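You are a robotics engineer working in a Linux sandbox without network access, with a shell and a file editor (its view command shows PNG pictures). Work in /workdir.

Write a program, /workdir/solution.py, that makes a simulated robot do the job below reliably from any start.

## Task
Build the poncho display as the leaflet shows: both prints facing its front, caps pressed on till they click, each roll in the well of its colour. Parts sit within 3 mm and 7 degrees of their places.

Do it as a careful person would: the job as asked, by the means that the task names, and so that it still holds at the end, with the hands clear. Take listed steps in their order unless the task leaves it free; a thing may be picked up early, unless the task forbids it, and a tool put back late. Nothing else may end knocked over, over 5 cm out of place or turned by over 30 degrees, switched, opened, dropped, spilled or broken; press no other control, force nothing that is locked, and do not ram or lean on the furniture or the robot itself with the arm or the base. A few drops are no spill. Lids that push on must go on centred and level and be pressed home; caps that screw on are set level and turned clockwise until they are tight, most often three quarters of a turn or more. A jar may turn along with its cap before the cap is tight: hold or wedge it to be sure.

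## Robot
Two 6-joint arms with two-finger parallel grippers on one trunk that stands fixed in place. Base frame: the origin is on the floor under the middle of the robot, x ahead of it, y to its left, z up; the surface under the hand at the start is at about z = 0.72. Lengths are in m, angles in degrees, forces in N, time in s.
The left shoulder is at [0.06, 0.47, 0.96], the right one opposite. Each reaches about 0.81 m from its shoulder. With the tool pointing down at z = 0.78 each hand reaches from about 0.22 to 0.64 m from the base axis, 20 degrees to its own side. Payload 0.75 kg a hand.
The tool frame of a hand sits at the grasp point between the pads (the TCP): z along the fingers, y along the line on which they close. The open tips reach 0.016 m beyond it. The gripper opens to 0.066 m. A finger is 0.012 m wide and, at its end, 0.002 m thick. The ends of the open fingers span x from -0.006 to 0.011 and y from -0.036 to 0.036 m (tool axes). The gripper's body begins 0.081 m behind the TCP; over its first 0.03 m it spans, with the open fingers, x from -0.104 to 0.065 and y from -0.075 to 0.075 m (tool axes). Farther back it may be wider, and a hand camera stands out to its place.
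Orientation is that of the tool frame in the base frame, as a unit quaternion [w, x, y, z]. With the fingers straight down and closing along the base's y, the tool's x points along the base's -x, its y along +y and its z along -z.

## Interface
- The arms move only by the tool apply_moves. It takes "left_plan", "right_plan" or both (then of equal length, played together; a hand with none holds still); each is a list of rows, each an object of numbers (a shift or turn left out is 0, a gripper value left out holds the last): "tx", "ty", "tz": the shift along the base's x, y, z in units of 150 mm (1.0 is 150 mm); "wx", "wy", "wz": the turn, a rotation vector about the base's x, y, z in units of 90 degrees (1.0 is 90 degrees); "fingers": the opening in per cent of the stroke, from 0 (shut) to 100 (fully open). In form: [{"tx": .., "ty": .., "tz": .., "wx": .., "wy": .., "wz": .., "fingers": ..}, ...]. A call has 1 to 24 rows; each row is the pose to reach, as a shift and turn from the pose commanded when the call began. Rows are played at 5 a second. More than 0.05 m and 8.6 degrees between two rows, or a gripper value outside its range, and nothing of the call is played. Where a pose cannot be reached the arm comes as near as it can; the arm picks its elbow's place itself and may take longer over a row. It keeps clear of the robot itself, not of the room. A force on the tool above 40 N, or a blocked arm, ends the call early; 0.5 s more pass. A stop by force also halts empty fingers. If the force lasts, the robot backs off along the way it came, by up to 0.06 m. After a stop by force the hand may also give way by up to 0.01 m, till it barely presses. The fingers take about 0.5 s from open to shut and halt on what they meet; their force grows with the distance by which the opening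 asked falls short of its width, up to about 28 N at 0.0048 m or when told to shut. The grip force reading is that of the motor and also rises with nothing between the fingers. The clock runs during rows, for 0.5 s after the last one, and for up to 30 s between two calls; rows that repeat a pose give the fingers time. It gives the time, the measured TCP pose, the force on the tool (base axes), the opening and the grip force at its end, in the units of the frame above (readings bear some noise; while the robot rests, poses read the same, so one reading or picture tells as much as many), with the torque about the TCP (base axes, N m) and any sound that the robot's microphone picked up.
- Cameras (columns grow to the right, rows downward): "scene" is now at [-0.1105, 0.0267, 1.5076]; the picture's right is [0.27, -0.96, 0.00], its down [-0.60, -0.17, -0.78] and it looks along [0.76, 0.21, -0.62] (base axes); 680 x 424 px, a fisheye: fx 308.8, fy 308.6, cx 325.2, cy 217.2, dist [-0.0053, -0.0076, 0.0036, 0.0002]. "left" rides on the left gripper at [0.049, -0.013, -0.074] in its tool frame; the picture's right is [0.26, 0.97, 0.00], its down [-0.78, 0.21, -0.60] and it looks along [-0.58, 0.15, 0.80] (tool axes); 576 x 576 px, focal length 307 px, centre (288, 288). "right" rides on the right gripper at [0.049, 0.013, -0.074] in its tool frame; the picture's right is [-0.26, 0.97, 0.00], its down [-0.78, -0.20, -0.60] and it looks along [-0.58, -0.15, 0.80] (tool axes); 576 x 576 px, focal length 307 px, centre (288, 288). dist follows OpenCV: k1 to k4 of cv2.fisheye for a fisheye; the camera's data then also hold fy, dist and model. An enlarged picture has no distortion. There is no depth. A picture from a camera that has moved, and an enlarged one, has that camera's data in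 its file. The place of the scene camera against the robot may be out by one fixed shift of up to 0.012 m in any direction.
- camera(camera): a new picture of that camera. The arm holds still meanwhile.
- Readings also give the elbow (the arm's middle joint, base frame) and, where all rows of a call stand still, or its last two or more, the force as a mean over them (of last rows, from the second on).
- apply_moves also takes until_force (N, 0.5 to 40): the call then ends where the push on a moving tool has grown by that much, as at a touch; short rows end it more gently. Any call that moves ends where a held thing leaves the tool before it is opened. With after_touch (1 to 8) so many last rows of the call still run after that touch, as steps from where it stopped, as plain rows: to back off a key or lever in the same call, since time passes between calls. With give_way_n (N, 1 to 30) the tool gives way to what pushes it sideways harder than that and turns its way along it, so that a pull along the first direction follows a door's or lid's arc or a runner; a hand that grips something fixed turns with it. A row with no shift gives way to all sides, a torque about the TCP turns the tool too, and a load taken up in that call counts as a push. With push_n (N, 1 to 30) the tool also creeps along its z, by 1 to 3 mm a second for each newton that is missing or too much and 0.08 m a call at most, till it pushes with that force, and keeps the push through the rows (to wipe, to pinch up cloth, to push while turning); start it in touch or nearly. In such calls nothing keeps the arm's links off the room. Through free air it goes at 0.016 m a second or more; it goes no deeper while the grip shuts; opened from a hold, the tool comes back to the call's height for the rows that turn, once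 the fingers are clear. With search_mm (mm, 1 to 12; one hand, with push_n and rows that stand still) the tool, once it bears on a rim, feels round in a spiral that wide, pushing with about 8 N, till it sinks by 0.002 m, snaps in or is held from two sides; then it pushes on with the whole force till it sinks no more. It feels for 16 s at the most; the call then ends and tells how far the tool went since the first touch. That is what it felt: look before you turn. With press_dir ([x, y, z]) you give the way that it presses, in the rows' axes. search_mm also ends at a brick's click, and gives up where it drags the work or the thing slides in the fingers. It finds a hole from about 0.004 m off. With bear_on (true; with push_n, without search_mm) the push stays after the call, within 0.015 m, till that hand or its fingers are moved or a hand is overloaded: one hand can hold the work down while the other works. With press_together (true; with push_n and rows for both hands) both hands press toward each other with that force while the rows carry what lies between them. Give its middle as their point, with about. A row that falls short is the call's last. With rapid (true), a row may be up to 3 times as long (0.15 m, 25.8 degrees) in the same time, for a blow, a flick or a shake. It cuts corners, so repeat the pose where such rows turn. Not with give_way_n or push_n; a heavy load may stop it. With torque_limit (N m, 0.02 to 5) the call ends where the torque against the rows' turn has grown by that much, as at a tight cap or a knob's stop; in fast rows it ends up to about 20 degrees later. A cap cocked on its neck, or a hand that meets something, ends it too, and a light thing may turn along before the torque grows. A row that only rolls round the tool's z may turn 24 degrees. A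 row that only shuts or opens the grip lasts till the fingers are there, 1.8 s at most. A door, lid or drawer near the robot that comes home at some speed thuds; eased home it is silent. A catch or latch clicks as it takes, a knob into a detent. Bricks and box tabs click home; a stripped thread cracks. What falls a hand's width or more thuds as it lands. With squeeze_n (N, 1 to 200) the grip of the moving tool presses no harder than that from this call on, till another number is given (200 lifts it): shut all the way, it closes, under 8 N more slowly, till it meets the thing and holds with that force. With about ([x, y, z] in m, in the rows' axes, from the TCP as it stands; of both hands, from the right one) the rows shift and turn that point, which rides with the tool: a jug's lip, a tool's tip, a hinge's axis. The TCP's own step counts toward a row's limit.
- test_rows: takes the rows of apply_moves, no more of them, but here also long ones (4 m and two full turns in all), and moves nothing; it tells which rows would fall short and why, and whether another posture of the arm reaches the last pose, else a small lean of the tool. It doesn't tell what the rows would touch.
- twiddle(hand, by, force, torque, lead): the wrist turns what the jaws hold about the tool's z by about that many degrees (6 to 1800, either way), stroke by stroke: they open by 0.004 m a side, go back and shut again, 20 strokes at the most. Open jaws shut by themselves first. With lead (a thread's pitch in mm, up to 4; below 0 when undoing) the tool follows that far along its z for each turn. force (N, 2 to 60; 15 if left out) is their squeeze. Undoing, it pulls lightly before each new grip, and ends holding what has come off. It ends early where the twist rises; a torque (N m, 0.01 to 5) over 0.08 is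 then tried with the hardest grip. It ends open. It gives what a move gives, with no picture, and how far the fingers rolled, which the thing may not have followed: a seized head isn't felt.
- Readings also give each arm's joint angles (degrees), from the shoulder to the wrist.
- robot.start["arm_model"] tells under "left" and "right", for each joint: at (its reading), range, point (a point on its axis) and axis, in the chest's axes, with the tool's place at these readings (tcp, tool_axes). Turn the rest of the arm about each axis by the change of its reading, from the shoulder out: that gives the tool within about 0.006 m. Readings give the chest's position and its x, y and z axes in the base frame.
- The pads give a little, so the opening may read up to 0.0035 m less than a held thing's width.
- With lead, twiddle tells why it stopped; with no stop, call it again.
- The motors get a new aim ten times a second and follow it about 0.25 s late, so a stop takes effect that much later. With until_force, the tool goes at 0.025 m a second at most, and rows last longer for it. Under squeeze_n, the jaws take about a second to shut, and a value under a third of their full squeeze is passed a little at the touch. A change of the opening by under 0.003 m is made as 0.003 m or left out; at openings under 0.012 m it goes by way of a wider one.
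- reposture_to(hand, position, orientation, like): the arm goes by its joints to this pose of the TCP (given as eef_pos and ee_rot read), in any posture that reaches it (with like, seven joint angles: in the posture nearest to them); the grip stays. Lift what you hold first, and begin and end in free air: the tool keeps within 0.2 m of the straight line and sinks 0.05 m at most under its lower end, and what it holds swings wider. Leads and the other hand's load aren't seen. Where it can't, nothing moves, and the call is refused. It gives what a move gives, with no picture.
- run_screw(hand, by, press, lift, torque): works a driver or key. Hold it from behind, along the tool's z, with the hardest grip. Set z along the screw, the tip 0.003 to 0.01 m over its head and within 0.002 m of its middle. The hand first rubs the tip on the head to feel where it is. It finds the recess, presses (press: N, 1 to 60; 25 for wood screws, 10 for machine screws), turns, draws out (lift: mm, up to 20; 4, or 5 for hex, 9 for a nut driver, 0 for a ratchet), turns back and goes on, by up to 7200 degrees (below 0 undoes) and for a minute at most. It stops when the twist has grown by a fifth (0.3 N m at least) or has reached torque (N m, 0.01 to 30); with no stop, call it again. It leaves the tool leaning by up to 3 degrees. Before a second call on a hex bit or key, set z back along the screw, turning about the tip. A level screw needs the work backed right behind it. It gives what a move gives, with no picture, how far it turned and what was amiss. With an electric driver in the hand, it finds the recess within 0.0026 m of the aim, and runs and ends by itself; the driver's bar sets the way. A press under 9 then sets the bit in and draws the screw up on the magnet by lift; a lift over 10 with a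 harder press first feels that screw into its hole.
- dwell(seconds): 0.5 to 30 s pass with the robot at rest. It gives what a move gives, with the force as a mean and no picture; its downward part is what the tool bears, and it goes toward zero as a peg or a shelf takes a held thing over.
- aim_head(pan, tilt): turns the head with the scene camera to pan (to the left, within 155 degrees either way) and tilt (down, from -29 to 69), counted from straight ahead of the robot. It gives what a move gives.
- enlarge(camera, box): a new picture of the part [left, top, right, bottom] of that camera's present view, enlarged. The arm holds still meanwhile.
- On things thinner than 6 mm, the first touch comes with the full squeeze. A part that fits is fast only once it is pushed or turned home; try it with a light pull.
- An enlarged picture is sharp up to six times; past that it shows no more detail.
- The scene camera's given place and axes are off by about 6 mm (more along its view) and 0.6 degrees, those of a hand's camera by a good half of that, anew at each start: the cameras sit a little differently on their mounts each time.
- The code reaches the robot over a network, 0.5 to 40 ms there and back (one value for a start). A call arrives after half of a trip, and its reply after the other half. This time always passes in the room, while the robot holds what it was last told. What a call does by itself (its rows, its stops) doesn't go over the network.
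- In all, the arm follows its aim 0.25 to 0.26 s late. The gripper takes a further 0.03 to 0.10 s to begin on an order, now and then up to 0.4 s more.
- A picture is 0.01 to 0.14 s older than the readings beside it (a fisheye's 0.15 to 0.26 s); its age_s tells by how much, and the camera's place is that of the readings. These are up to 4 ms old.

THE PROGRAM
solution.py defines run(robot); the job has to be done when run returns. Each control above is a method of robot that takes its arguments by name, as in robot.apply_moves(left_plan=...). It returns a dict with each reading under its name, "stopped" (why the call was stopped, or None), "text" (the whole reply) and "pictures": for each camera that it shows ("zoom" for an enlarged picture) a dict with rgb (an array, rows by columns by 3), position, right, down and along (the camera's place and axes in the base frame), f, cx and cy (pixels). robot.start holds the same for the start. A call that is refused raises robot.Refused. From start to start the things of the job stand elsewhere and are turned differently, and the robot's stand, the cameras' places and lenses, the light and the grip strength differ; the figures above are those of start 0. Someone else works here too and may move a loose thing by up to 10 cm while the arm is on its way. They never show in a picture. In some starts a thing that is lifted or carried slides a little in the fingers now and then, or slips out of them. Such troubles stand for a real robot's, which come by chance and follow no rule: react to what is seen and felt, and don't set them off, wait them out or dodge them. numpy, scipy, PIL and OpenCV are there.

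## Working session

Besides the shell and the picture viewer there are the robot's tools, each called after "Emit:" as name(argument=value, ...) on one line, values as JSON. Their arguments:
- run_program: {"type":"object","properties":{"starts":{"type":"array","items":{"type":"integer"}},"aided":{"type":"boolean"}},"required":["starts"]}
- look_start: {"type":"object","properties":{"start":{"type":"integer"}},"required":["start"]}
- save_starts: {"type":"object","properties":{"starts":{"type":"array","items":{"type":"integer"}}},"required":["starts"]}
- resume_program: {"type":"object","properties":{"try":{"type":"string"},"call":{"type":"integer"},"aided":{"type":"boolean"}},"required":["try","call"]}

Start 0 reads:
time_s: 0.0
left_eef_pos: [0.2777, 0.0797, 1.0752]
left_ee_rot: [-0.004, 0.002, 1.0, 0.007]
left_ft_force: [-0.5, 0.1, -0.9]
left_wrist_torque: [-0.05, 0.03, -0.02]
left_grip_width: 0.0659
left_grip_force: 0.1
left_joint angles: [60.9, 19.1, 0.0, 61.1, 0.0, 100.7, 60.6]
left_elbow: [0.1351, 0.335, 1.224]
right_eef_pos: [0.3105, -0.1689, 1.0533]
right_ee_rot: [-0.004, -0.003, 1.0, -0.004]
right_ft_force: [0.3, -0.1, -0.5]
right_wrist_torque: [0.02, 0.0, -0.01]
right_grip_width: 0.0659
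right_grip_force: 0.1
right_joint angles: [50.2, 6.7, 0.0, 82.9, 0.0, 91.1, 49.9]
right_elbow: [0.1199, -0.3978, 1.251]
chest position: [0.0, -0.0001, 0.9601]
chest axes: [[1.0, 0.0004, 0.0], [-0.0004, 1.0, 0.0], [0.0, 0.0, 1.0]]
head pan, tilt: [15.5, 38.4]
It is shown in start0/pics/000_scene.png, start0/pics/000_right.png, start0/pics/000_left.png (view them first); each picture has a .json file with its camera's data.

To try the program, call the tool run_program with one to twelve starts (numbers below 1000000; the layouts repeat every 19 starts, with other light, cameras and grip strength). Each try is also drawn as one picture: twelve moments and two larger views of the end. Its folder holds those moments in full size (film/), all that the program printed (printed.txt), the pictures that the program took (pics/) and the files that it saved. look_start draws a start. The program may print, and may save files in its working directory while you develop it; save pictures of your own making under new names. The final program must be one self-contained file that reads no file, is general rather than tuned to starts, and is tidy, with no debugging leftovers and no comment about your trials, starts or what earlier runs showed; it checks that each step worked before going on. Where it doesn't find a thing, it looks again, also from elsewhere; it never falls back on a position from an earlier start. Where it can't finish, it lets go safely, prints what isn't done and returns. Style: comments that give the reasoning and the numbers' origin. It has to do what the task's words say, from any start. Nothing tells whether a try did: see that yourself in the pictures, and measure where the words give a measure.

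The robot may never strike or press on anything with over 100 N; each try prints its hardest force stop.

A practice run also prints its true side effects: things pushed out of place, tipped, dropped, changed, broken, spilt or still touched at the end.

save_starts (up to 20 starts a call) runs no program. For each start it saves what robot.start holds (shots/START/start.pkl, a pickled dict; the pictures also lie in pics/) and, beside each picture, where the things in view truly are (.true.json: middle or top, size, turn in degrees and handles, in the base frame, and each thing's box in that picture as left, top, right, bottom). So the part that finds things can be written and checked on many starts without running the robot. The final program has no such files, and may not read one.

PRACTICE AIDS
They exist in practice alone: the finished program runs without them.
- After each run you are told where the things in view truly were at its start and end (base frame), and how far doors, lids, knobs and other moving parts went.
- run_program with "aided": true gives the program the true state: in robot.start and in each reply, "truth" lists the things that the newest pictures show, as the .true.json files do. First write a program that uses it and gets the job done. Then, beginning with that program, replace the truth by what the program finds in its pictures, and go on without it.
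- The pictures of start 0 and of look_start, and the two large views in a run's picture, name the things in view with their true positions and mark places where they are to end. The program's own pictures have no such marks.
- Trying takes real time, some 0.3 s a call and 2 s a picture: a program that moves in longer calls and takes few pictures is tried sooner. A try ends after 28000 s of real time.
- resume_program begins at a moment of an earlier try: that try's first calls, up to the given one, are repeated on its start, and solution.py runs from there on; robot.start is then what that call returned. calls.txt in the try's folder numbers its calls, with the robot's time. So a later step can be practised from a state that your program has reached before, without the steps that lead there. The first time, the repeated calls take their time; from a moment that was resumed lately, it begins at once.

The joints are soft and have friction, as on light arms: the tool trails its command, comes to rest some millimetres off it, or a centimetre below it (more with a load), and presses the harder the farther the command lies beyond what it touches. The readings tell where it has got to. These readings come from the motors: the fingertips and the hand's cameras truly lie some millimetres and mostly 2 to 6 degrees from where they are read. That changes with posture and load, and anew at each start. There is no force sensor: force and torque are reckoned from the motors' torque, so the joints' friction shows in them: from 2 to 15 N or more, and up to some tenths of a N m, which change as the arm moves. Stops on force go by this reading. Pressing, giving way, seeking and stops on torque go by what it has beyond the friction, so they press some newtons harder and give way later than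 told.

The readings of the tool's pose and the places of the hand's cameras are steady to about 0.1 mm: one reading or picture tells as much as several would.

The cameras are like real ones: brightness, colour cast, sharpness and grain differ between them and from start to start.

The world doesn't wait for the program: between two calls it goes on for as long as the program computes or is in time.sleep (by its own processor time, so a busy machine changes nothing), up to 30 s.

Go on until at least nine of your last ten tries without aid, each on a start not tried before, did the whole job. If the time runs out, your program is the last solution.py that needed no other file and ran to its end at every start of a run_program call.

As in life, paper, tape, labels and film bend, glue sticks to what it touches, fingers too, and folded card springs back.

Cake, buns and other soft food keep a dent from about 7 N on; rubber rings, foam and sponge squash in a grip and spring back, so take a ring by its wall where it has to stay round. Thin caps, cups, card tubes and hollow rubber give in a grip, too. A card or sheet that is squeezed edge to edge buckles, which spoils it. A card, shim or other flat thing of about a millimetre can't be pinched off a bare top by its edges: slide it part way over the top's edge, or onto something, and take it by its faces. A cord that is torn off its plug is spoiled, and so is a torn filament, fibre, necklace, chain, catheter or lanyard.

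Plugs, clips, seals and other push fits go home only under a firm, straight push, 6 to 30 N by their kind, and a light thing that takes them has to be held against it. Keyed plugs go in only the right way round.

```bash
cd /workdir; ls -laR . | head -50; cat start0/pics/*.json; nproc; free -g; python3 -c "import cv2, scipy, numpy; print(cv2.__version__, scipy.__version__, numpy.__version__)"
```

```text
.:
total 16
drwxr-xr-x  4 agent agent 4096 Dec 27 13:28 .
drwxr-xr-x 22 root  root  4096 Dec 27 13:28 ..
drwxr-xr-x  2 agent agent 4096 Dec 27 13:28 pics
drwxr-xr-x  3 agent agent 4096 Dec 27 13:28 start0

./pics:
total 8
drwxr-xr-x 2 agent agent 4096 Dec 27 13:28 .
drwxr-xr-x 4 agent agent 4096 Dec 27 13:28 ..

./start0:
total 12
drwxr-xr-x 3 agent agent 4096 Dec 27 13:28 .
drwxr-xr-x 4 agent agent 4096 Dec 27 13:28 ..
drwxr-xr-x 2 agent agent 4096 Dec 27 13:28 pics

./start0/pics:
total 1320
drwxr-xr-x 2 agent agent   4096 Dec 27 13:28 .
drwxr-xr-x 3 agent agent   4096 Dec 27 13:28 ..
-rw-r--r-- 1 agent agent    197 Jan  1  1970 000_left.json
-rw-r--r-- 1 agent agent 418423 Jan  1  1970 000_left.png
-rw-r--r-- 1 agent agent    200 Jan  1  1970 000_right.json
-rw-r--r-- 1 agent agent 467219 Jan  1  1970 000_right.png
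-rw-r--r-- 1 agent agent    275 Jan  1  1970 000_scene.json
-rw-r--r-- 1 agent agent 434203 Jan  1  1970 000_scene.png
{"position": [0.2289, 0.0641, 1.1492], "right": [-0.2521, 0.9675, 0.0147], "down": [0.7806, 0.1944, 0.594], "along": [0.5719, 0.1613, -0.8043], "f": 306.6, "cx": 288.0, "cy": 288.0, "age_s": 0.071}{"position": [0.2618, -0.1557, 1.1272], "right": [0.2512, 0.9678, -0.0122], "down": [0.7812, -0.1953, 0.593], "along": [0.5716, -0.1584, -0.8051], "f": 306.6, "cx": 288.0, "cy": 288.0, "age_s": 0.097}{"position": [-0.1105, 0.0267, 1.5076], "right": [0.2669, -0.9637, 0.0], "down": [-0.5985, -0.1657, -0.7838], "along": [0.7554, 0.2092, -0.621], "f": 308.8, "cx": 325.2, "cy": 217.2, "fy": 308.6, "dist": [-0.0053, -0.0076, 0.0036, 0.0002], "model": "fisheye", "age_s": 0.234}2
               total        used        free      shared  buff/cache   available
Mem:               3           0           3           0           0           3
Swap:              0           0           0
4.12.0 1.16.1 2.3.5
```

View /workdir/start0/pics/000_scene.png

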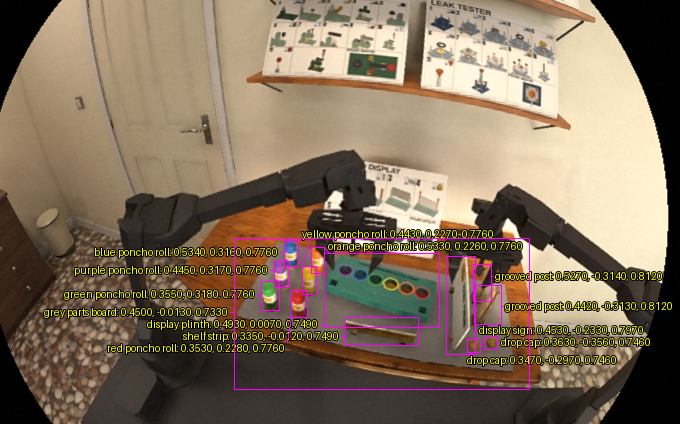

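View /workdir/start0/pics/000_right.png

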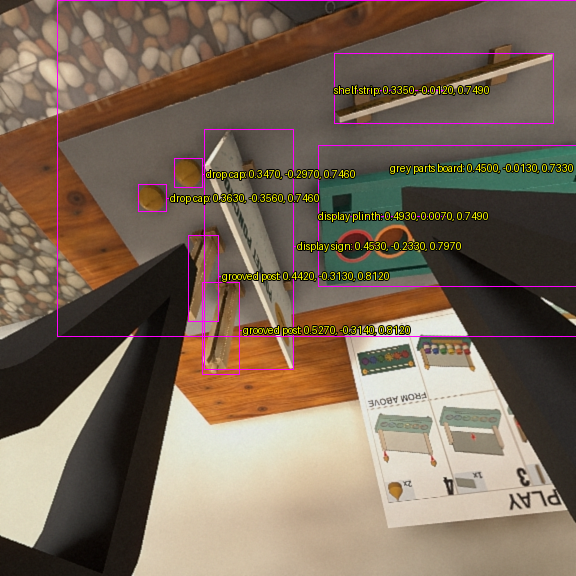

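View /workdir/start0/pics/000_left.png

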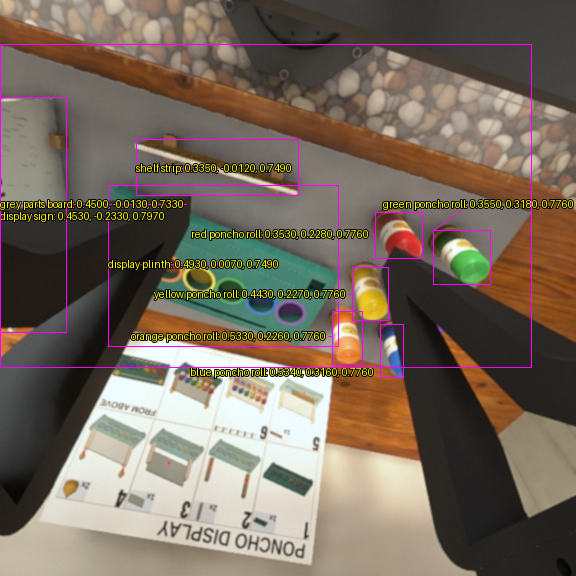

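Emit:
save_starts(starts=[0,1,2,3,4,5,6,7,8,9,10,11,12,13,14,15,16,17,18])

```text
shots/0: start.pkl, pics/000_scene.true.json, pics/000_right.true.json, pics/000_left.true.json
shots/1: start.pkl, pics/000_scene.true.json, pics/000_right.true.json, pics/000_left.true.json
shots/2: start.pkl, pics/000_scene.true.json, pics/000_right.true.json, pics/000_left.true.json
shots/3: start.pkl, pics/000_scene.true.json, pics/000_right.true.json, pics/000_left.true.json
shots/4: start.pkl, pics/000_scene.true.json, pics/000_right.true.json, pics/000_left.true.json
shots/5: start.pkl, pics/000_scene.true.json, pics/000_right.true.json, pics/000_left.true.json
shots/6: start.pkl, pics/000_scene.true.json, pics/000_right.true.json, pics/000_left.true.json
shots/7: start.pkl, pics/000_scene.true.json, pics/000_right.true.json, pics/000_left.true.json
shots/8: start.pkl, pics/000_scene.true.json, pics/000_right.true.json, pics/000_left.true.json
shots/9: start.pkl, pics/000_scene.true.json, pics/000_right.true.json, pics/000_left.true.json
shots/10: start.pkl, pics/000_scene.true.json, pics/000_right.true.json, pics/000_left.true.json
shots/11: start.pkl, pics/000_scene.true.json, pics/000_right.true.json, pics/000_left.true.json
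shots/12: start.pkl, pics/000_scene.true.json, pics/000_right.true.json, pics/000_left.true.json
shots/13: start.pkl, pics/000_scene.true.json, pics/000_right.true.json, pics/000_left.true.json
shots/14: start.pkl, pics/000_scene.true.json, pics/000_right.true.json, pics/000_left.true.json
shots/15: start.pkl, pics/000_scene.true.json, pics/000_right.true.json, pics/000_left.true.json
shots/16: start.pkl, pics/000_scene.true.json, pics/000_right.true.json, pics/000_left.true.json
shots/17: start.pkl, pics/000_scene.true.json, pics/000_right.true.json, pics/000_left.true.json
shots/18: start.pkl, pics/000_scene.true.json, pics/000_right.true.json, pics/000_left.true.json
```

Emit:
look_start(start=1)

```text
time_s: 0.0
left_eef_pos: [0.3127, 0.1652, 1.0892]
left_ee_rot: [-0.004, 0.001, 1.0, 0.006]
left_ft_force: [-1.4, -0.3, -0.1]
left_wrist_torque: [-0.02, 0.01, 0.0]
left_grip_width: 0.066
left_grip_force: 0.1
left_joint angles: [50.3, 8.2, 0.0, 74.0, 0.0, 98.7, 50.2]
left_elbow: [0.1251, 0.3919, 1.2479]
right_eef_pos: [0.3291, -0.1268, 1.0371]
right_ee_rot: [-0.004, -0.002, 1.0, -0.006]
right_ft_force: [0.7, 1.3, 0.0]
right_wrist_torque: [-0.04, 0.04, 0.0]
right_grip_width: 0.066
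right_grip_force: 0.0
right_joint angles: [51.9, 15.8, 0.0, 73.3, 0.0, 91.8, 51.6]
right_elbow: [0.1459, -0.3599, 1.2319]
chest position: [0.0001, -0.0002, 0.9599]
chest axes: [[1.0, 0.0, 0.0], [0.0, 1.0, 0.0], [0.0, 0.0, 1.0]]
head pan, tilt: [23.7, 57.8]
pictures: runs/002_start1/pics/000_scene.png, runs/002_start1/pics/000_right.png, runs/002_start1/pics/000_left.png
```

```bash
cd /workdir; ls shots/0 shots/0/pics; cat shots/0/pics/000_scene.true.json; python3 -c "
import pickle
d=pickle.load(open('shots/0/start.pkl','rb'))
for k,v in d.items():
    if k=='pictures':
        for c,p in v.items(): print(c,{a:(b.shape if a=='rgb' else b) for a,b in p.items()})
    else: print(k,':',v)
"
```

```text
shots/0:
pics
start.pkl

shots/0/pics:
000_left.json
000_left.png
000_left.true.json
000_right.json
000_right.png
000_right.true.json
000_scene.json
000_scene.png
000_scene.true.json
{"time_s": 0.0, "things": [{"name": "display plinth", "centre": [0.493, 0.007, 0.749], "size": [0.33, 0.144, 0.04], "yaw": 82.0, "tilt": 0, "foot_top_z": [0.729, 0.769], "box": [324, 253, 439, 327]}, {"name": "display sign", "centre": [0.453, -0.233, 0.797], "size": [0.272, 0.005, 0.136], "yaw": 179.0, "tilt": 0, "foot_top_z": [0.729, 0.865], "box": [446, 256, 475, 354]}, {"name": "shelf strip", "centre": [0.335, -0.012, 0.749], "size": [0.2, 0.005, 0.04], "yaw": -91.0, "tilt": 0, "foot_top_z": [0.729, 0.769], "box": [345, 317, 418, 345]}, {"name": "grooved post", "centre": [0.527, -0.314, 0.812], "size": [0.022, 0.022, 0.167], "yaw": 179.0, "tilt": 0, "foot_top_z": [0.729, 0.896], "box": [473, 264, 491, 301]}, {"name": "grooved post", "centre": [0.442, -0.313, 0.812], "size": [0.022, 0.022, 0.167], "yaw": 179.0, "tilt": 0, "foot_top_z": [0.729, 0.896], "box": [474, 285, 501, 324]}, {"name": "red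 poncho roll", "centre": [0.353, 0.228, 0.776], "size": [0.038, 0.038, 0.095], "yaw": -91.0, "tilt": 0, "foot_top_z": [0.729, 0.824], "box": [291, 290, 307, 317]}, {"name": "orange poncho roll", "centre": [0.533, 0.226, 0.776], "size": [0.038, 0.038, 0.095], "yaw": -91.0, "tilt": 0, "foot_top_z": [0.729, 0.824], "box": [311, 247, 324, 273]}, {"name": "yellow poncho roll", "centre": [0.443, 0.227, 0.776], "size": [0.038, 0.038, 0.095], "yaw": -91.0, "tilt": 0, "foot_top_z": [0.729, 0.824], "box": [302, 266, 316, 294]}, {"name": "green poncho roll", "centre": [0.355, 0.318, 0.776], "size": [0.038, 0.038, 0.095], "yaw": -91.0, "tilt": 0, "foot_top_z": [0.729, 0.824], "box": [261, 281, 279, 310]}, {"name": "blue poncho roll", "centre": [0.534, 0.316, 0.776], "size": [0.038, 0.038, 0.095], "yaw": -91.0, "tilt": 0, "foot_top_z": [0.729, 0.824], "box": [284, 240, 298, 266]}, {"name": "purple poncho roll", "centre": [0.445, 0.317, 0.776], "size": [0.038, 0.038, 0.095], "yaw": -91.0, "tilt": 0, "foot_top_z": [0.729, 0.824], "box": [274, 261, 289, 287]}, {"name": "drop cap", "centre": [0.347, -0.297, 0.746], "size": [0.031, 0.03, 0.034], "yaw": 89.0, "tilt": 0, "foot_top_z": [0.729, 0.763], "box": [467, 339, 480, 352]}, {"name": "drop cap", "centre": [0.363, -0.356, 0.746], "size": [0.031, 0.03, 0.034], "yaw": 109.0, "tilt": 0, "foot_top_z": [0.729, 0.763], "box": [485, 336, 497, 349]}, {"name": "grey parts board", "centre": [0.45, -0.013, 0.733], "size": [0.84, 0.34, 0.027], "yaw": -91.0, "tilt": 0, "foot_top_z": [0.72, 0.747], "box": [234, 238, 529, 389]}]}stopped : None
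text : time_s: 0.0
left_eef_pos: [0.2777, 0.0797, 1.0752]
left_ee_rot: [-0.004, 0.002, 1.0, 0.007]
left_ft_force: [-0.5, 0.1, -0.9]
left_wrist_torque: [-0.05, 0.03, -0.02]
left_grip_width: 0.0659
left_grip_force: 0.1
left_joint angles: [60.9, 19.1, 0.0, 61.1, 0.0, 100.7, 60.6]
left_elbow: [0.1351, 0.335, 1.224]
right_eef_pos: [0.3105, -0.1689, 1.0533]
right_ee_rot: [-0.004, -0.003, 1.0, -0.004]
right_ft_force: [0.3, -0.1, -0.5]
right_wrist_torque: [0.02, 0.0, -0.01]
right_grip_width: 0.0659
right_grip_force: 0.1
right_joint angles: [50.2, 6.7, 0.0, 82.9, 0.0, 91.1, 49.9]
right_elbow: [0.1199, -0.3978, 1.251]
chest position: [0.0, -0.0001, 0.9601]
chest axes: [[1.0, 0.0004, 0.0], [-0.0004, 1.0, 0.0], [0.0, 0.0, 1.0]]
head pan, tilt: [15.5, 38.4]
time_s : 0.0
left_eef_pos : [0.2777, 0.0797, 1.0752]
left_ee_rot : [-0.004, 0.002, 1.0, 0.007]
left_ft_force : [-0.5, 0.1, -0.9]
left_wrist_torque : [-0.05, 0.03, -0.02]
left_grip_width : 0.0659
left_grip_force : 0.1
left_joint angles : [60.9, 19.1, 0.0, 61.1, 0.0, 100.7, 60.6]
left_elbow : [0.1351, 0.335, 1.224]
right_eef_pos : [0.3105, -0.1689, 1.0533]
right_ee_rot : [-0.004, -0.003, 1.0, -0.004]
right_ft_force : [0.3, -0.1, -0.5]
right_wrist_torque : [0.02, 0.0, -0.01]
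right_grip_width : 0.0659
right_grip_force : 0.1
right_joint angles : [50.2, 6.7, 0.0, 82.9, 0.0, 91.1, 49.9]
right_elbow : [0.1199, -0.3978, 1.251]
chest position : [0.0, -0.0001, 0.9601]
chest axes : [[1.0, 0.0004, 0.0], [-0.0004, 1.0, 0.0], [0.0, 0.0, 1.0]]
head pan, tilt : [15.5, 38.4]
scene {'position': array([-0.1105,  0.0267,  1.5076]), 'right': array([ 0.2669, -0.9637,  0.    ]), 'down': array([-0.5985, -0.1657, -0.7838]), 'along': array([ 0.7554,  0.2092, -0.621 ]), 'f': 308.8, 'cx': 325.2, 'cy': 217.2, 'fy': 308.6, 'dist': array([-0.0053, -0.0076,  0.0036,  0.0002]), 'model': 'fisheye', 'age_s': 0.234, 'rgb': (424, 680, 3)}
right {'position': array([ 0.2618, -0.1557,  1.1272]), 'right': array([ 0.2512,  0.9678, -0.0122]), 'down': array([ 0.7812, -0.1953,  0.593 ]), 'along': array([ 0.5716, -0.1584, -0.8051]), 'f': 306.6, 'cx': 288.0, 'cy': 288.0, 'age_s': 0.097, 'rgb': (576, 576, 3)}
left {'position': array([0.2289, 0.0641, 1.1492]), 'right': array([-0.2521,  0.9675,  0.0147]), 'down': array([0.7806, 0.1944, 0.594 ]), 'along': array([ 0.5719,  0.1613, -0.8043]), 'f': 306.6, 'cx': 288.0, 'cy': 288.0, 'age_s': 0.071, 'rgb': (576, 576, 3)}
arm_model : {'left': {'at': [60.87, 19.15, 0.0, 61.05, -0.01, 100.75, 60.61], 'range': [[-175.0, 175.0], [-104.0, 70.0], [0.0, 0.0], [2.0, 178.0], [-175.0, 175.0], [-105.0, 126.0], [-175.0, 175.0]], 'point': [[0.06, 0.47, -0.048], [0.06, 0.47, 0.0], [0.06, 0.47, 0.0], [0.1353, 0.3349, 0.2639], [0.2312, 0.1627, 0.2979], [0.2792, 0.0767, 0.3149], [0.2783, 0.0782, 0.2102]], 'axis': [[0.0, 0.0, -1.0], [0.8736, 0.4867, 0.0], [0.0, 0.0, 0.0], [0.8736, 0.4867, 0.0], [-0.4796, 0.8608, -0.1702], [0.8735, 0.4868, 0.0002], [0.0078, -0.0146, 0.9999]], 'slides': [False, False, False, False, False, False, False], 'tcp': [0.2777, 0.0796, 0.1152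], 'tool_axes': [[-1.0, 0.0037, 0.0071], [0.0038, 0.9999, 0.0145], [-0.0071, 0.0146, -0.9999]]}, 'right': {'at': [50.23, 6.66, 0.0, 82.95, 0.03, 91.13, 49.89], 'range': [[-175.0, 175.0], [-104.0, 70.0], [0.0, 0.0], [2.0, 178.0], [-175.0, 175.0], [-105.0, 126.0], [-175.0, 175.0]], 'point': [[0.06, -0.47, -0.0481], [0.06, -0.47, 0.0], [0.06, -0.47, 0.0], [0.1201, -0.3978, 0.2911], [0.248, -0.2441, 0.2925], [0.312, -0.1672, 0.2932], [0.3111, -0.1682, 0.1884]], 'axis': [[0.0, 0.0, 1.0], [-0.7686, 0.6397, 0.0], [0.0, 0.0, 0.0], [-0.7686, 0.6397, 0.0], [0.6397, 0.7686, 0.0069], [-0.7686, 0.6397, 0.0005], [-0.0086, -0.0096, -0.9999]], 'slides': [False, False, False, False, False, False, False], 'tcp': [0.3103, -0.1691, 0.0934], 'tool_axes': [[-1.0, -0.0051, 0.0079], [-0.0052, 0.9999, -0.0095], [-0.0078, -0.0095, -0.9999]]}}
```

View /workdir/runs/002_start1/pics/000_scene.png

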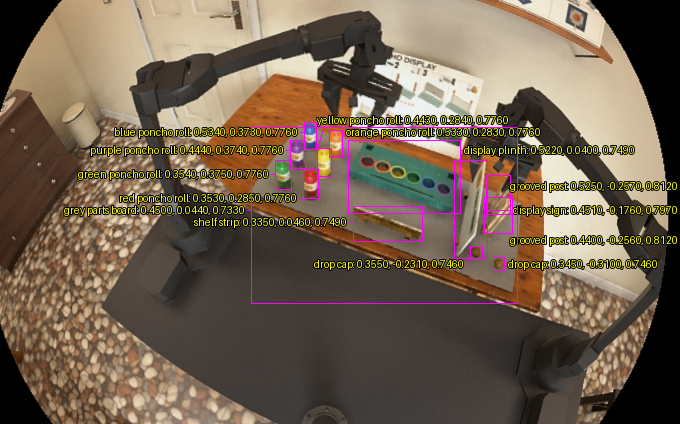

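```bash
cd /workdir; python3 -c "
import json,glob
for s in range(19):
    th={}
    for c in ['scene','left','right']:
        for t in json.load(open(f'shots/{s}/pics/000_{c}.true.json'))['things']:
            th[(t['name'],tuple(t['centre']))]=t
    print('---',s)
    print('; '.join(f\"{t['name'].replace(' poncho roll','').replace('display ','')} {t['centre'][0]:.3f},{t['centre'][1]:.3f} {t['yaw']:.0f}\" for t in th.values()))
    print('   sizes', {t['name'].split()[-1]:(t['size'],t['foot_top_z']) for t in th.values()} if s<3 else [t['size'] for t in th.values() if 'plinth' in t['name'] or 'sign' in t['name']], [t['foot_top_z'] for t in th.values() if 'board' in t['name']])
"
```

```text
--- 0
plinth 0.493,0.007 82; sign 0.453,-0.233 179; shelf strip 0.335,-0.012 -91; grooved post 0.527,-0.314 179; grooved post 0.442,-0.313 179; red 0.353,0.228 -91; orange 0.533,0.226 -91; yellow 0.443,0.227 -91; green 0.355,0.318 -91; blue 0.534,0.316 -91; purple 0.445,0.317 -91; drop cap 0.347,-0.297 89; drop cap 0.363,-0.356 109; grey parts board 0.450,-0.013 -91
   sizes {'plinth': ([0.33, 0.144, 0.04], [0.729, 0.769]), 'sign': ([0.272, 0.005, 0.136], [0.729, 0.865]), 'strip': ([0.2, 0.005, 0.04], [0.729, 0.769]), 'post': ([0.022, 0.022, 0.167], [0.729, 0.896]), 'roll': ([0.038, 0.038, 0.095], [0.729, 0.824]), 'cap': ([0.031, 0.03, 0.034], [0.729, 0.763]), 'board': ([0.84, 0.34, 0.027], [0.72, 0.747])} [[0.72, 0.747]]
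--- 1
plinth 0.522,0.040 -91; sign 0.451,-0.176 179; shelf strip 0.335,0.046 -91; grooved post 0.525,-0.257 179; grooved post 0.440,-0.256 179; red 0.353,0.285 -91; orange 0.533,0.283 -91; yellow 0.443,0.284 -91; green 0.354,0.375 -91; blue 0.534,0.373 -91; purple 0.444,0.374 -91; drop cap 0.355,-0.231 -108; drop cap 0.345,-0.310 89; grey parts board 0.450,0.044 -91
   sizes {'plinth': ([0.33, 0.144, 0.04], [0.729, 0.769]), 'sign': ([0.272, 0.005, 0.136], [0.729, 0.865]), 'strip': ([0.2, 0.005, 0.04], [0.729, 0.769]), 'post': ([0.022, 0.022, 0.167], [0.729, 0.896]), 'roll': ([0.038, 0.038, 0.095], [0.729, 0.824]), 'cap': ([0.031, 0.03, 0.034], [0.729, 0.763]), 'board': ([0.84, 0.34, 0.027], [0.72, 0.747])} [[0.72, 0.747]]
--- 2
plinth 0.456,0.043 84; sign 0.400,-0.208 179; shelf strip 0.283,0.014 -91; grooved post 0.474,-0.289 179; grooved post 0.389,-0.288 179; red 0.301,0.254 -91; orange 0.481,0.251 -91; yellow 0.391,0.252 -91; green 0.302,0.344 -91; blue 0.482,0.341 -91; purple 0.392,0.342 -91; drop cap 0.307,-0.270 -47; drop cap 0.293,-0.341 89; grey parts board 0.398,0.012 -91; poncho leaflet 0.722,0.005 -91
   sizes {'plinth': ([0.33, 0.144, 0.04], [0.729, 0.769]), 'sign': ([0.272, 0.005, 0.136], [0.729, 0.865]), 'strip': ([0.2, 0.005, 0.04], [0.729, 0.769]), 'post': ([0.022, 0.022, 0.167], [0.729, 0.896]), 'roll': ([0.038, 0.038, 0.095], [0.729, 0.824]), 'cap': ([0.031, 0.03, 0.034], [0.729, 0.763]), 'board': ([0.84, 0.34, 0.027], [0.72, 0.747]), 'leaflet': ([0.42, 0.193, 0.265], [0.72, 0.985])} [[0.72, 0.747]]
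--- 3
plinth 0.487,0.055 75; sign 0.452,-0.180 178; shelf strip 0.339,0.044 -92; grooved post 0.525,-0.263 178; grooved post 0.440,-0.260 178; red 0.362,0.283 -92; orange 0.542,0.277 -92; yellow 0.452,0.280 -92; green 0.365,0.373 -92; blue 0.545,0.367 -92; purple 0.455,0.370 -92; drop cap 0.365,-0.217 -81; drop cap 0.343,-0.312 88; grey parts board 0.454,0.040 -92
   sizes [[0.33, 0.144, 0.04], [0.272, 0.005, 0.136]] [[0.72, 0.747]]
--- 4
plinth 0.543,-0.042 -90; sign 0.499,-0.262 -180; shelf strip 0.378,-0.043 -90; grooved post 0.575,-0.342 -180; grooved post 0.490,-0.342 -180; red 0.392,0.197 -90; orange 0.572,0.198 -90; yellow 0.482,0.198 -90; green 0.391,0.287 -90; blue 0.571,0.288 -90; purple 0.481,0.288 -90; drop cap 0.394,-0.327 90; drop cap 0.395,-0.397 90; grey parts board 0.493,-0.042 -90
   sizes [[0.33, 0.144, 0.04], [0.272, 0.005, 0.136]] [[0.72, 0.747]]
--- 5
plinth 0.439,-0.010 -90; sign 0.395,-0.230 -180; shelf strip 0.274,-0.011 -90; grooved post 0.471,-0.310 -180; grooved post 0.386,-0.310 -180; red 0.287,0.229 -90; orange 0.467,0.230 -90; yellow 0.377,0.230 -90; green 0.287,0.319 -90; blue 0.467,0.320 -90; purple 0.377,0.320 -90; drop cap 0.290,-0.296 90; drop cap 0.291,-0.366 90; grey parts board 0.389,-0.010 -90
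   sizes [[0.33, 0.144, 0.04], [0.272, 0.005, 0.136]] [[0.72, 0.747]]
--- 6
plinth 0.496,0.037 104; sign 0.405,-0.210 -180; shelf strip 0.285,0.010 -90; grooved post 0.480,-0.290 -180; grooved post 0.395,-0.290 -180; red 0.300,0.250 -90; orange 0.480,0.250 -90; yellow 0.390,0.250 -90; green 0.300,0.340 -90; blue 0.480,0.340 -90; purple 0.390,0.340 -90; drop cap 0.300,-0.275 90; drop cap 0.300,-0.345 90; grey parts board 0.400,0.010 -90; poncho leaflet 0.745,0.034 -87
   sizes [[0.33, 0.144, 0.04], [0.272, 0.005, 0.136]] [[0.72, 0.747]]
--- 7
plinth 0.486,0.116 -60; sign 0.444,-0.127 180; shelf strip 0.325,0.093 -90; grooved post 0.519,-0.208 180; grooved post 0.434,-0.207 180; red 0.341,0.333 -90; orange 0.521,0.332 -90; yellow 0.431,0.333 -90; green 0.341,0.423 -90; blue 0.521,0.422 -90; purple 0.431,0.423 -90; drop cap 0.347,-0.164 73; drop cap 0.338,-0.262 90; grey parts board 0.440,0.093 -90; poncho leaflet 0.792,0.174 -96
   sizes [[0.33, 0.144, 0.04], [0.272, 0.005, 0.136]] [[0.72, 0.747]]
--- 8
plinth 0.550,0.010 -90; sign 0.505,-0.210 -180; shelf strip 0.385,0.010 -90; grooved post 0.580,-0.290 180; grooved post 0.495,-0.290 180; red 0.400,0.250 -90; orange 0.580,0.250 -90; yellow 0.490,0.250 -90; green 0.400,0.340 -90; blue 0.580,0.340 -90; purple 0.490,0.340 -90; drop cap 0.400,-0.275 90; drop cap 0.410,-0.348 -33; grey parts board 0.500,0.010 -90
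   sizes [[0.33, 0.144, 0.04], [0.272, 0.005, 0.136]] [[0.72, 0.747]]
--- 9
plinth 0.446,0.010 -91; sign 0.396,-0.209 179; shelf strip 0.281,0.014 -91; grooved post 0.469,-0.290 179; grooved post 0.384,-0.288 179; red 0.301,0.254 -91; orange 0.481,0.250 -91; yellow 0.391,0.252 -91; green 0.303,0.344 -91; blue 0.483,0.340 -91; purple 0.393,0.342 -91; drop cap 0.298,-0.264 138; drop cap 0.288,-0.341 89; grey parts board 0.396,0.012 -91; poncho leaflet 0.734,-0.112 -98
   sizes [[0.33, 0.144, 0.04], [0.272, 0.005, 0.136]] [[0.72, 0.747]]
--- 10
plinth 0.419,0.040 -90; sign 0.396,-0.165 179; shelf strip 0.280,0.057 -91; grooved post 0.469,-0.247 179; grooved post 0.384,-0.245 179; red 0.301,0.297 -91; orange 0.481,0.293 -91; yellow 0.391,0.295 -91; green 0.303,0.387 -91; blue 0.482,0.383 -91; purple 0.392,0.385 -91; drop cap 0.284,-0.219 -54; drop cap 0.288,-0.298 89; grey parts board 0.395,0.055 -91; poncho leaflet 0.744,0.079 -95
   sizes [[0.33, 0.144, 0.04], [0.272, 0.005, 0.136]] [[0.72, 0.747]]
--- 11
plinth 0.479,0.024 73; sign 0.453,-0.218 179; shelf strip 0.335,0.003 -91; grooved post 0.528,-0.299 179; grooved post 0.443,-0.298 179; red 0.353,0.243 -91; orange 0.533,0.241 -91; yellow 0.443,0.242 -91; green 0.353,0.333 -91; blue 0.533,0.331 -91; purple 0.443,0.332 -91; drop cap 0.350,-0.256 104; drop cap 0.347,-0.352 89; grey parts board 0.450,0.002 -91
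   sizes [[0.33, 0.144, 0.04], [0.272, 0.005, 0.136]] [[0.72, 0.747]]
--- 12
plinth 0.548,-0.010 -88; sign 0.450,-0.272 -179; shelf strip 0.327,-0.054 -89; grooved post 0.526,-0.351 -179; grooved post 0.441,-0.352 -179; red 0.339,0.187 -89; orange 0.519,0.189 -89; yellow 0.429,0.188 -89; green 0.337,0.277 -89; blue 0.517,0.279 -89; purple 0.427,0.278 -89; drop cap 0.329,-0.342 -7; drop cap 0.347,-0.408 91; grey parts board 0.442,-0.052 -89; poncho leaflet 0.774,-0.109 -92
   sizes [[0.33, 0.144, 0.04], [0.272, 0.005, 0.136]] [[0.72, 0.747]]
--- 13
plinth 0.454,-0.010 -91; sign 0.406,-0.230 179; shelf strip 0.289,-0.008 -91; grooved post 0.479,-0.311 179; grooved post 0.394,-0.310 179; red 0.308,0.232 -91; orange 0.488,0.229 -91; yellow 0.398,0.230 -91; green 0.309,0.322 -91; blue 0.489,0.319 -91; purple 0.399,0.320 -91; drop cap 0.300,-0.293 89; drop cap 0.291,-0.340 8; grey parts board 0.404,-0.010 -91; poncho leaflet 0.728,-0.010 -92
   sizes [[0.33, 0.144, 0.04], [0.272, 0.005, 0.136]] [[0.72, 0.747]]
--- 14
plinth 0.567,0.033 70; sign 0.509,-0.172 -180; shelf strip 0.389,0.048 -90; grooved post 0.584,-0.252 -180; grooved post 0.499,-0.252 -180; red 0.404,0.288 -90; orange 0.584,0.288 -90; yellow 0.494,0.288 -90; green 0.403,0.378 -90; blue 0.583,0.378 -90; purple 0.493,0.378 -90; drop cap 0.390,-0.221 -77; drop cap 0.390,-0.287 -46; grey parts board 0.504,0.048 -90
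   sizes [[0.33, 0.144, 0.04], [0.272, 0.005, 0.136]] [[0.72, 0.747]]
--- 15
plinth 0.460,-0.039 -86; sign 0.397,-0.237 -179; shelf strip 0.275,-0.018 -89; grooved post 0.473,-0.317 -179; grooved post 0.388,-0.317 -179; red 0.288,0.222 -89; orange 0.468,0.223 -89; yellow 0.378,0.223 -89; green 0.287,0.312 -89; blue 0.467,0.313 -89; purple 0.377,0.313 -89; drop cap 0.284,-0.293 131; drop cap 0.293,-0.373 91; grey parts board 0.390,-0.017 -89; poncho leaflet 0.706,0.115 -83
   sizes [[0.33, 0.144, 0.04], [0.272, 0.005, 0.136]] [[0.72, 0.747]]
--- 16
plinth 0.504,0.016 -92; sign 0.452,-0.202 178; shelf strip 0.339,0.022 -92; grooved post 0.524,-0.285 178; grooved post 0.439,-0.282 178; red 0.363,0.261 -92; orange 0.543,0.255 -92; yellow 0.453,0.258 -92; green 0.366,0.351 -92; blue 0.546,0.345 -92; purple 0.456,0.348 -92; drop cap 0.345,-0.264 88; drop cap 0.342,-0.334 88; grey parts board 0.454,0.018 -92; poncho leaflet 0.772,0.052 -94
   sizes [[0.33, 0.144, 0.04], [0.272, 0.005, 0.136]] [[0.72, 0.747]]
--- 17
plinth 0.489,-0.006 109; sign 0.395,-0.220 179; shelf strip 0.277,0.001 -91; grooved post 0.469,-0.301 179; grooved post 0.384,-0.300 179; red 0.295,0.241 -91; orange 0.475,0.239 -91; yellow 0.385,0.240 -91; green 0.296,0.331 -91; blue 0.476,0.329 -91; purple 0.386,0.330 -91; drop cap 0.289,-0.253 -174; drop cap 0.269,-0.353 30; grey parts board 0.392,0.000 -91
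   sizes [[0.33, 0.144, 0.04], [0.272, 0.005, 0.136]] [[0.72, 0.747]]
--- 18
plinth 0.599,-0.077 -94; sign 0.493,-0.330 -180; shelf strip 0.373,-0.110 -90; grooved post 0.568,-0.410 -180; grooved post 0.483,-0.410 -180; red 0.388,0.130 -90; orange 0.568,0.130 -90; yellow 0.478,0.130 -90; green 0.388,0.220 -90; blue 0.568,0.220 -90; purple 0.478,0.220 -90; drop cap 0.388,-0.395 90; drop cap 0.386,-0.454 89; grey parts board 0.488,-0.110 -90
   sizes [[0.33, 0.144, 0.04], [0.272, 0.005, 0.136]] [[0.72, 0.747]]
```

```bash
cd /workdir; python3 -c "
import pickle,numpy as np,cv2
ims=[]
for s in range(12):
    d=pickle.load(open(f'shots/{s}/start.pkl','rb'))
    im=d['pictures']['scene']['rgb']
    print(im.shape,d['head pan, tilt'],d['pictures']['scene']['position'],d['pictures']['scene']['f'],d['left_eef_pos'],d['right_eef_pos'])
    ims.append(im)
g=np.vstack([np.hstack(ims[i*3:i*3+3]) for i in range(4)])
cv2.imwrite('pics/m.png',g[:,:,::-1])
"
```

```text
(424, 680, 3) [15.5, 38.4] [-0.1105  0.0267  1.5076] 308.8 [0.2777, 0.0797, 1.0752] [0.3105, -0.1689, 1.0533]
(424, 680, 3) [23.7, 57.8] [-0.135   0.0316  1.4771] 308.8 [0.3127, 0.1652, 1.0892] [0.3291, -0.1268, 1.0371]
(424, 680, 3) [2.2, 68.8] [-0.1447  0.0023  1.4636] 308.8 [0.3187, 0.1529, 1.0568] [0.3286, -0.1274, 0.9862]
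(424, 680, 3) [13.4, 68.8] [-0.1464  0.0144  1.4635] 308.8 [0.3536, 0.2216, 1.0312] [0.2783, -0.076, 1.0815]
(424, 680, 3) [4.2, 38.7] [-0.1074  0.0073  1.5072] 308.8 [0.3373, 0.1035, 1.0257] [0.321, -0.1464, 1.0218]
(424, 680, 3) [-13.1, 43.1] [-0.1137 -0.0217  1.4995] 308.8 [0.3366, 0.1044, 1.0276] [0.3253, -0.1364, 1.0542]
(424, 680, 3) [-16.5, 49.8] [-0.1219 -0.0252  1.4888] 308.8 [0.3339, 0.1127, 0.991] [0.2693, -0.1041, 1.0699]
(424, 680, 3) [0.0, 56.5] [-1.2670e-01 -1.0000e-04  1.4788e+00] 308.8 [0.4139, 0.2592, 1.0214] [0.2848, -0.0472, 1.0422]
(424, 680, 3) [7.2, 68.8] [-0.1451  0.0078  1.4635] 308.8 [0.3667, 0.1983, 1.0044] [0.3348, -0.1104, 1.0393]
(424, 680, 3) [26.0, 66.3] [-0.1474  0.029   1.4663] 308.8 [0.3354, 0.1107, 1.0457] [0.3284, -0.1286, 0.9893]
(424, 680, 3) [-11.9, 62.0] [-0.1358 -0.015   1.4716] 308.8 [0.3765, 0.179, 0.9889] [0.3432, -0.0798, 0.9855]
(424, 680, 3) [-1.2, 57.4] [-0.1278 -0.0018  1.4776] 308.8 [0.2709, 0.0991, 1.0618] [0.326, -0.1345, 1.0515]
```

View /workdir/pics/m.png

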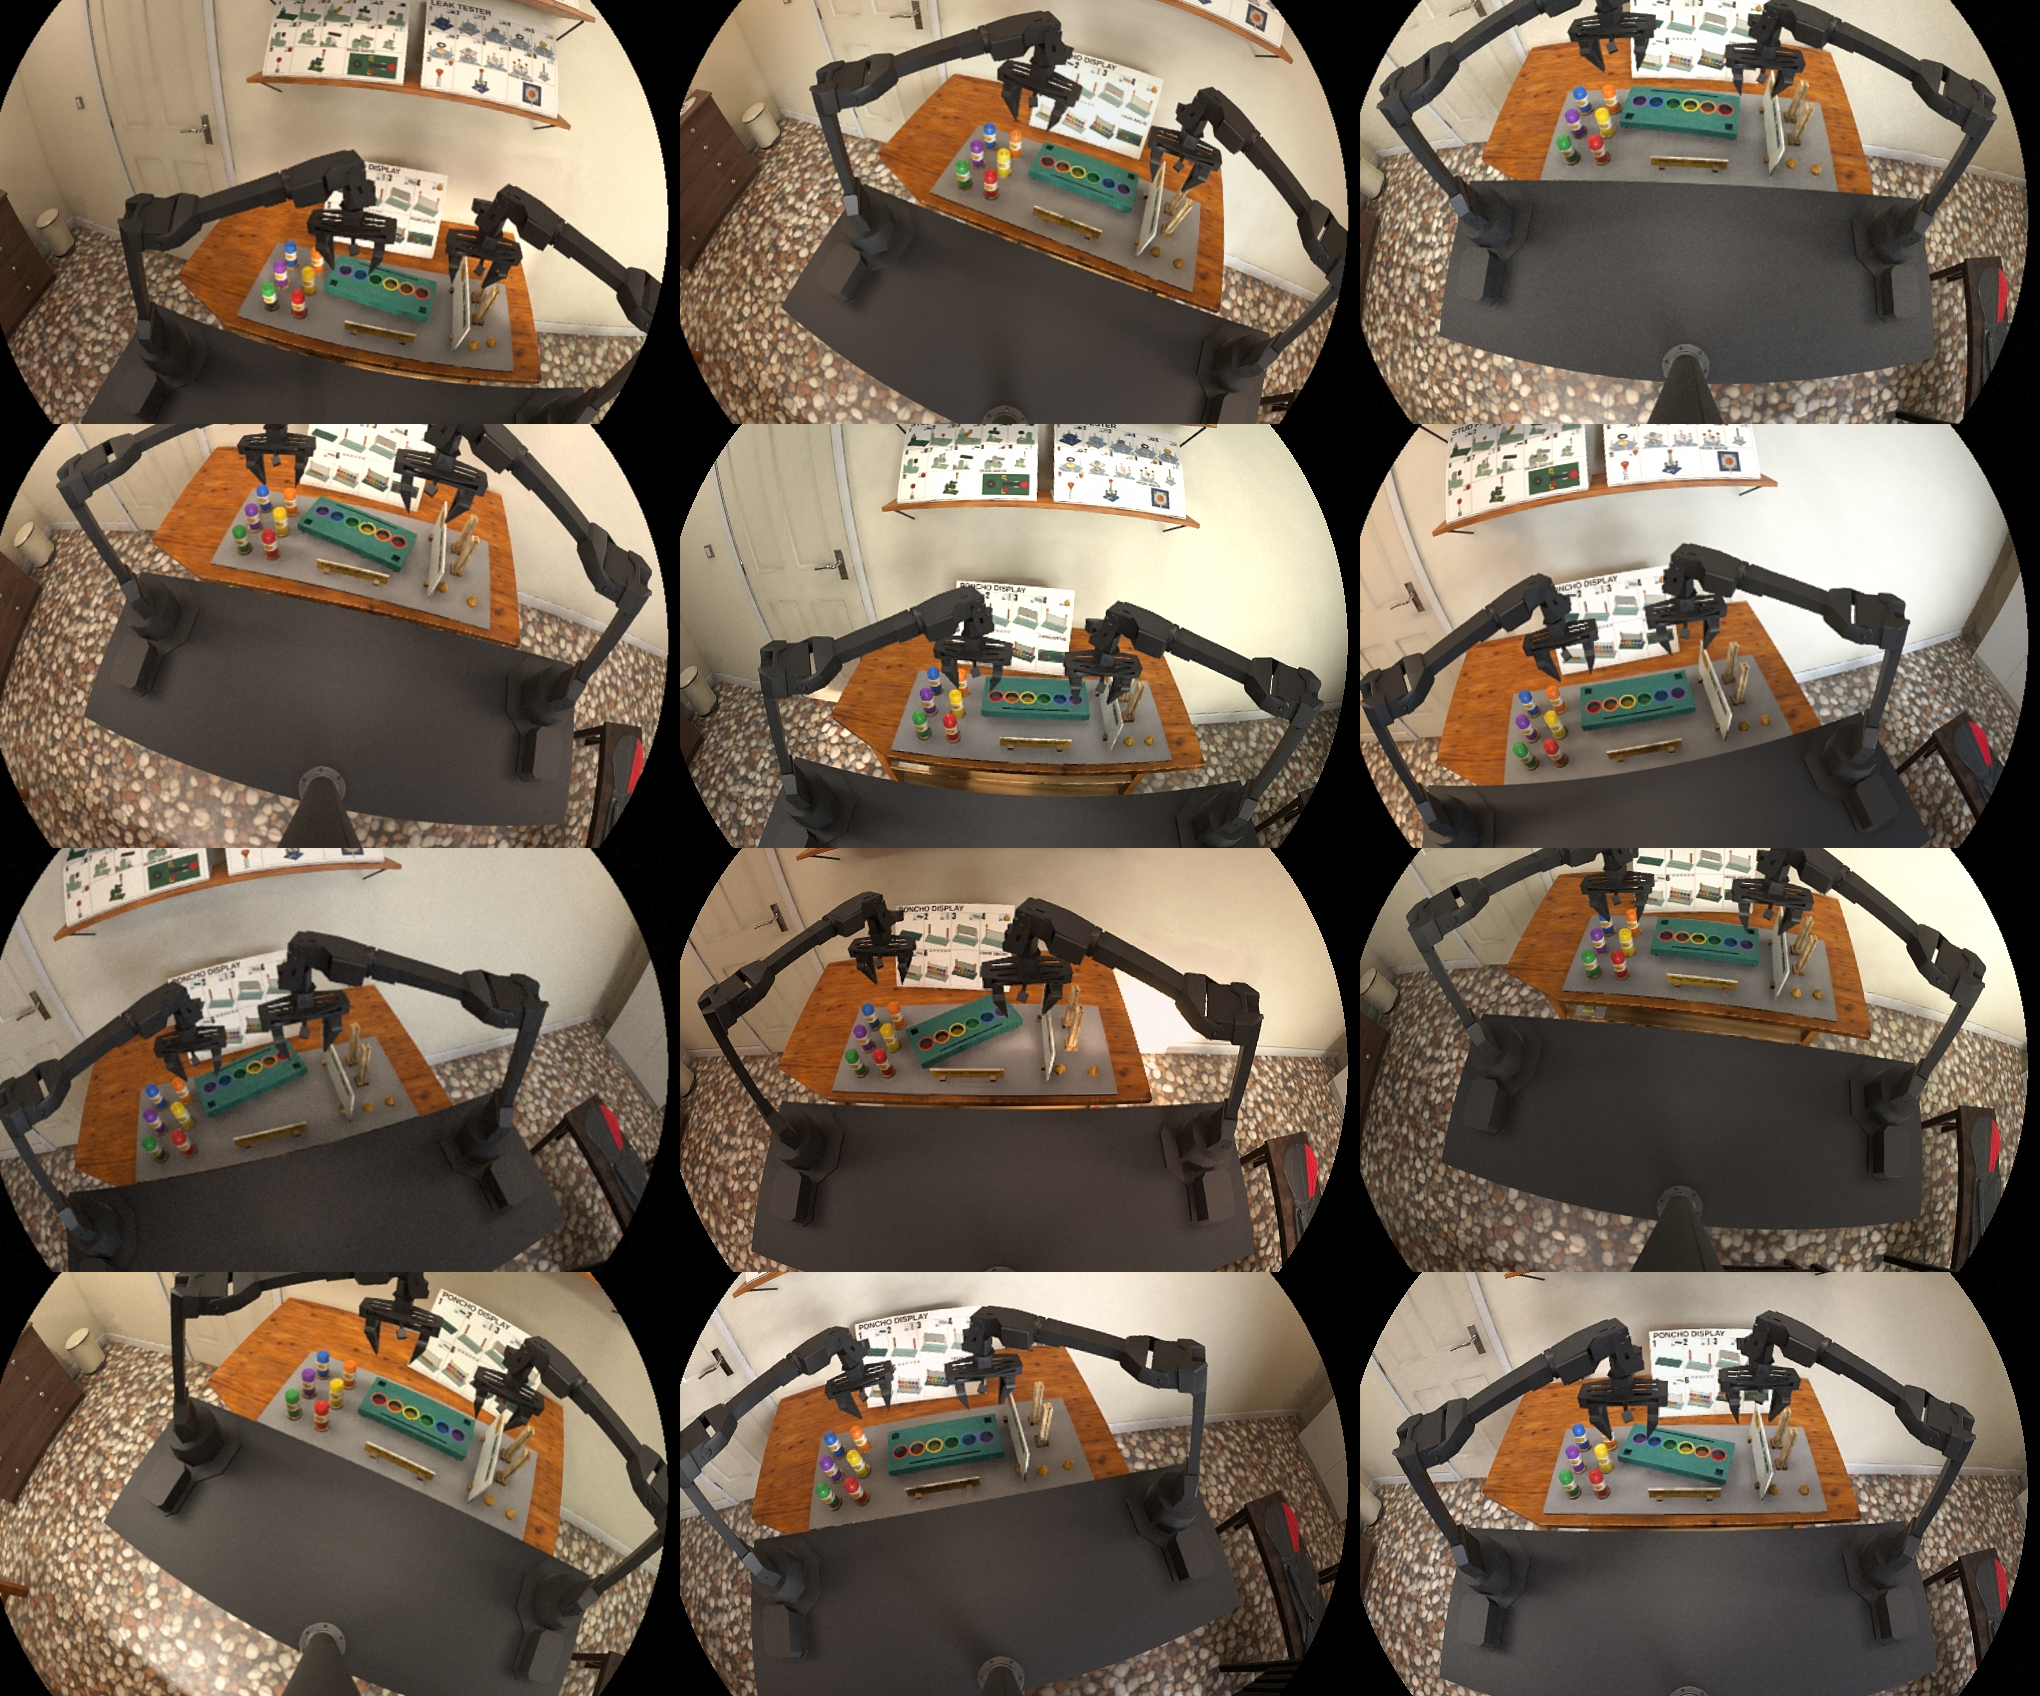

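```bash
cd /workdir; cat > solution.py <<'EOF'
import numpy as np, cv2
from scipy.spatial.transform import Rotation as Rot

def run(robot):
    s = robot.start
    print({k: v for k, v in s.items() if k not in ('pictures', 'text', 'arm_model')})
    rows = lambda d, n: [dict(tx=d[0]*(i+1)/n/.15, ty=d[1]*(i+1)/n/.15, tz=d[2]*(i+1)/n/.15) for i in range(n)]
    L = np.array([0.25, 0.40, 1.08]) - s['left_eef_pos']
    R = np.array([0.25, -0.40, 1.08]) - s['right_eef_pos']
    r = robot.apply_moves(left_plan=rows(L, 10), right_plan=rows(R, 10))
    print(r['text']); print(r.keys(), r['pictures'].keys())
    r = robot.aim_head(pan=0, tilt=45)
    print(r['text']); print(r['pictures'].keys())
    r = robot.camera(camera='scene')
    print(r['text']); print(r.keys())
    for box in ([250, 110, 400, 230], [250, 110, 330, 190], [320, 110, 400, 190], [250, 160, 330, 240], [320, 160, 400, 240],
                [180, 200, 480, 380], [260, 220, 400, 330], [380, 200, 490, 340], [190, 210, 290, 320]):
        r = robot.enlarge(camera='scene', box=box)
        print(r['text'])
        print({k: (v.shape if k == 'rgb' else v) for k, v in r['pictures']['zoom'].items()})
EOF
```

```text
(no output)
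```

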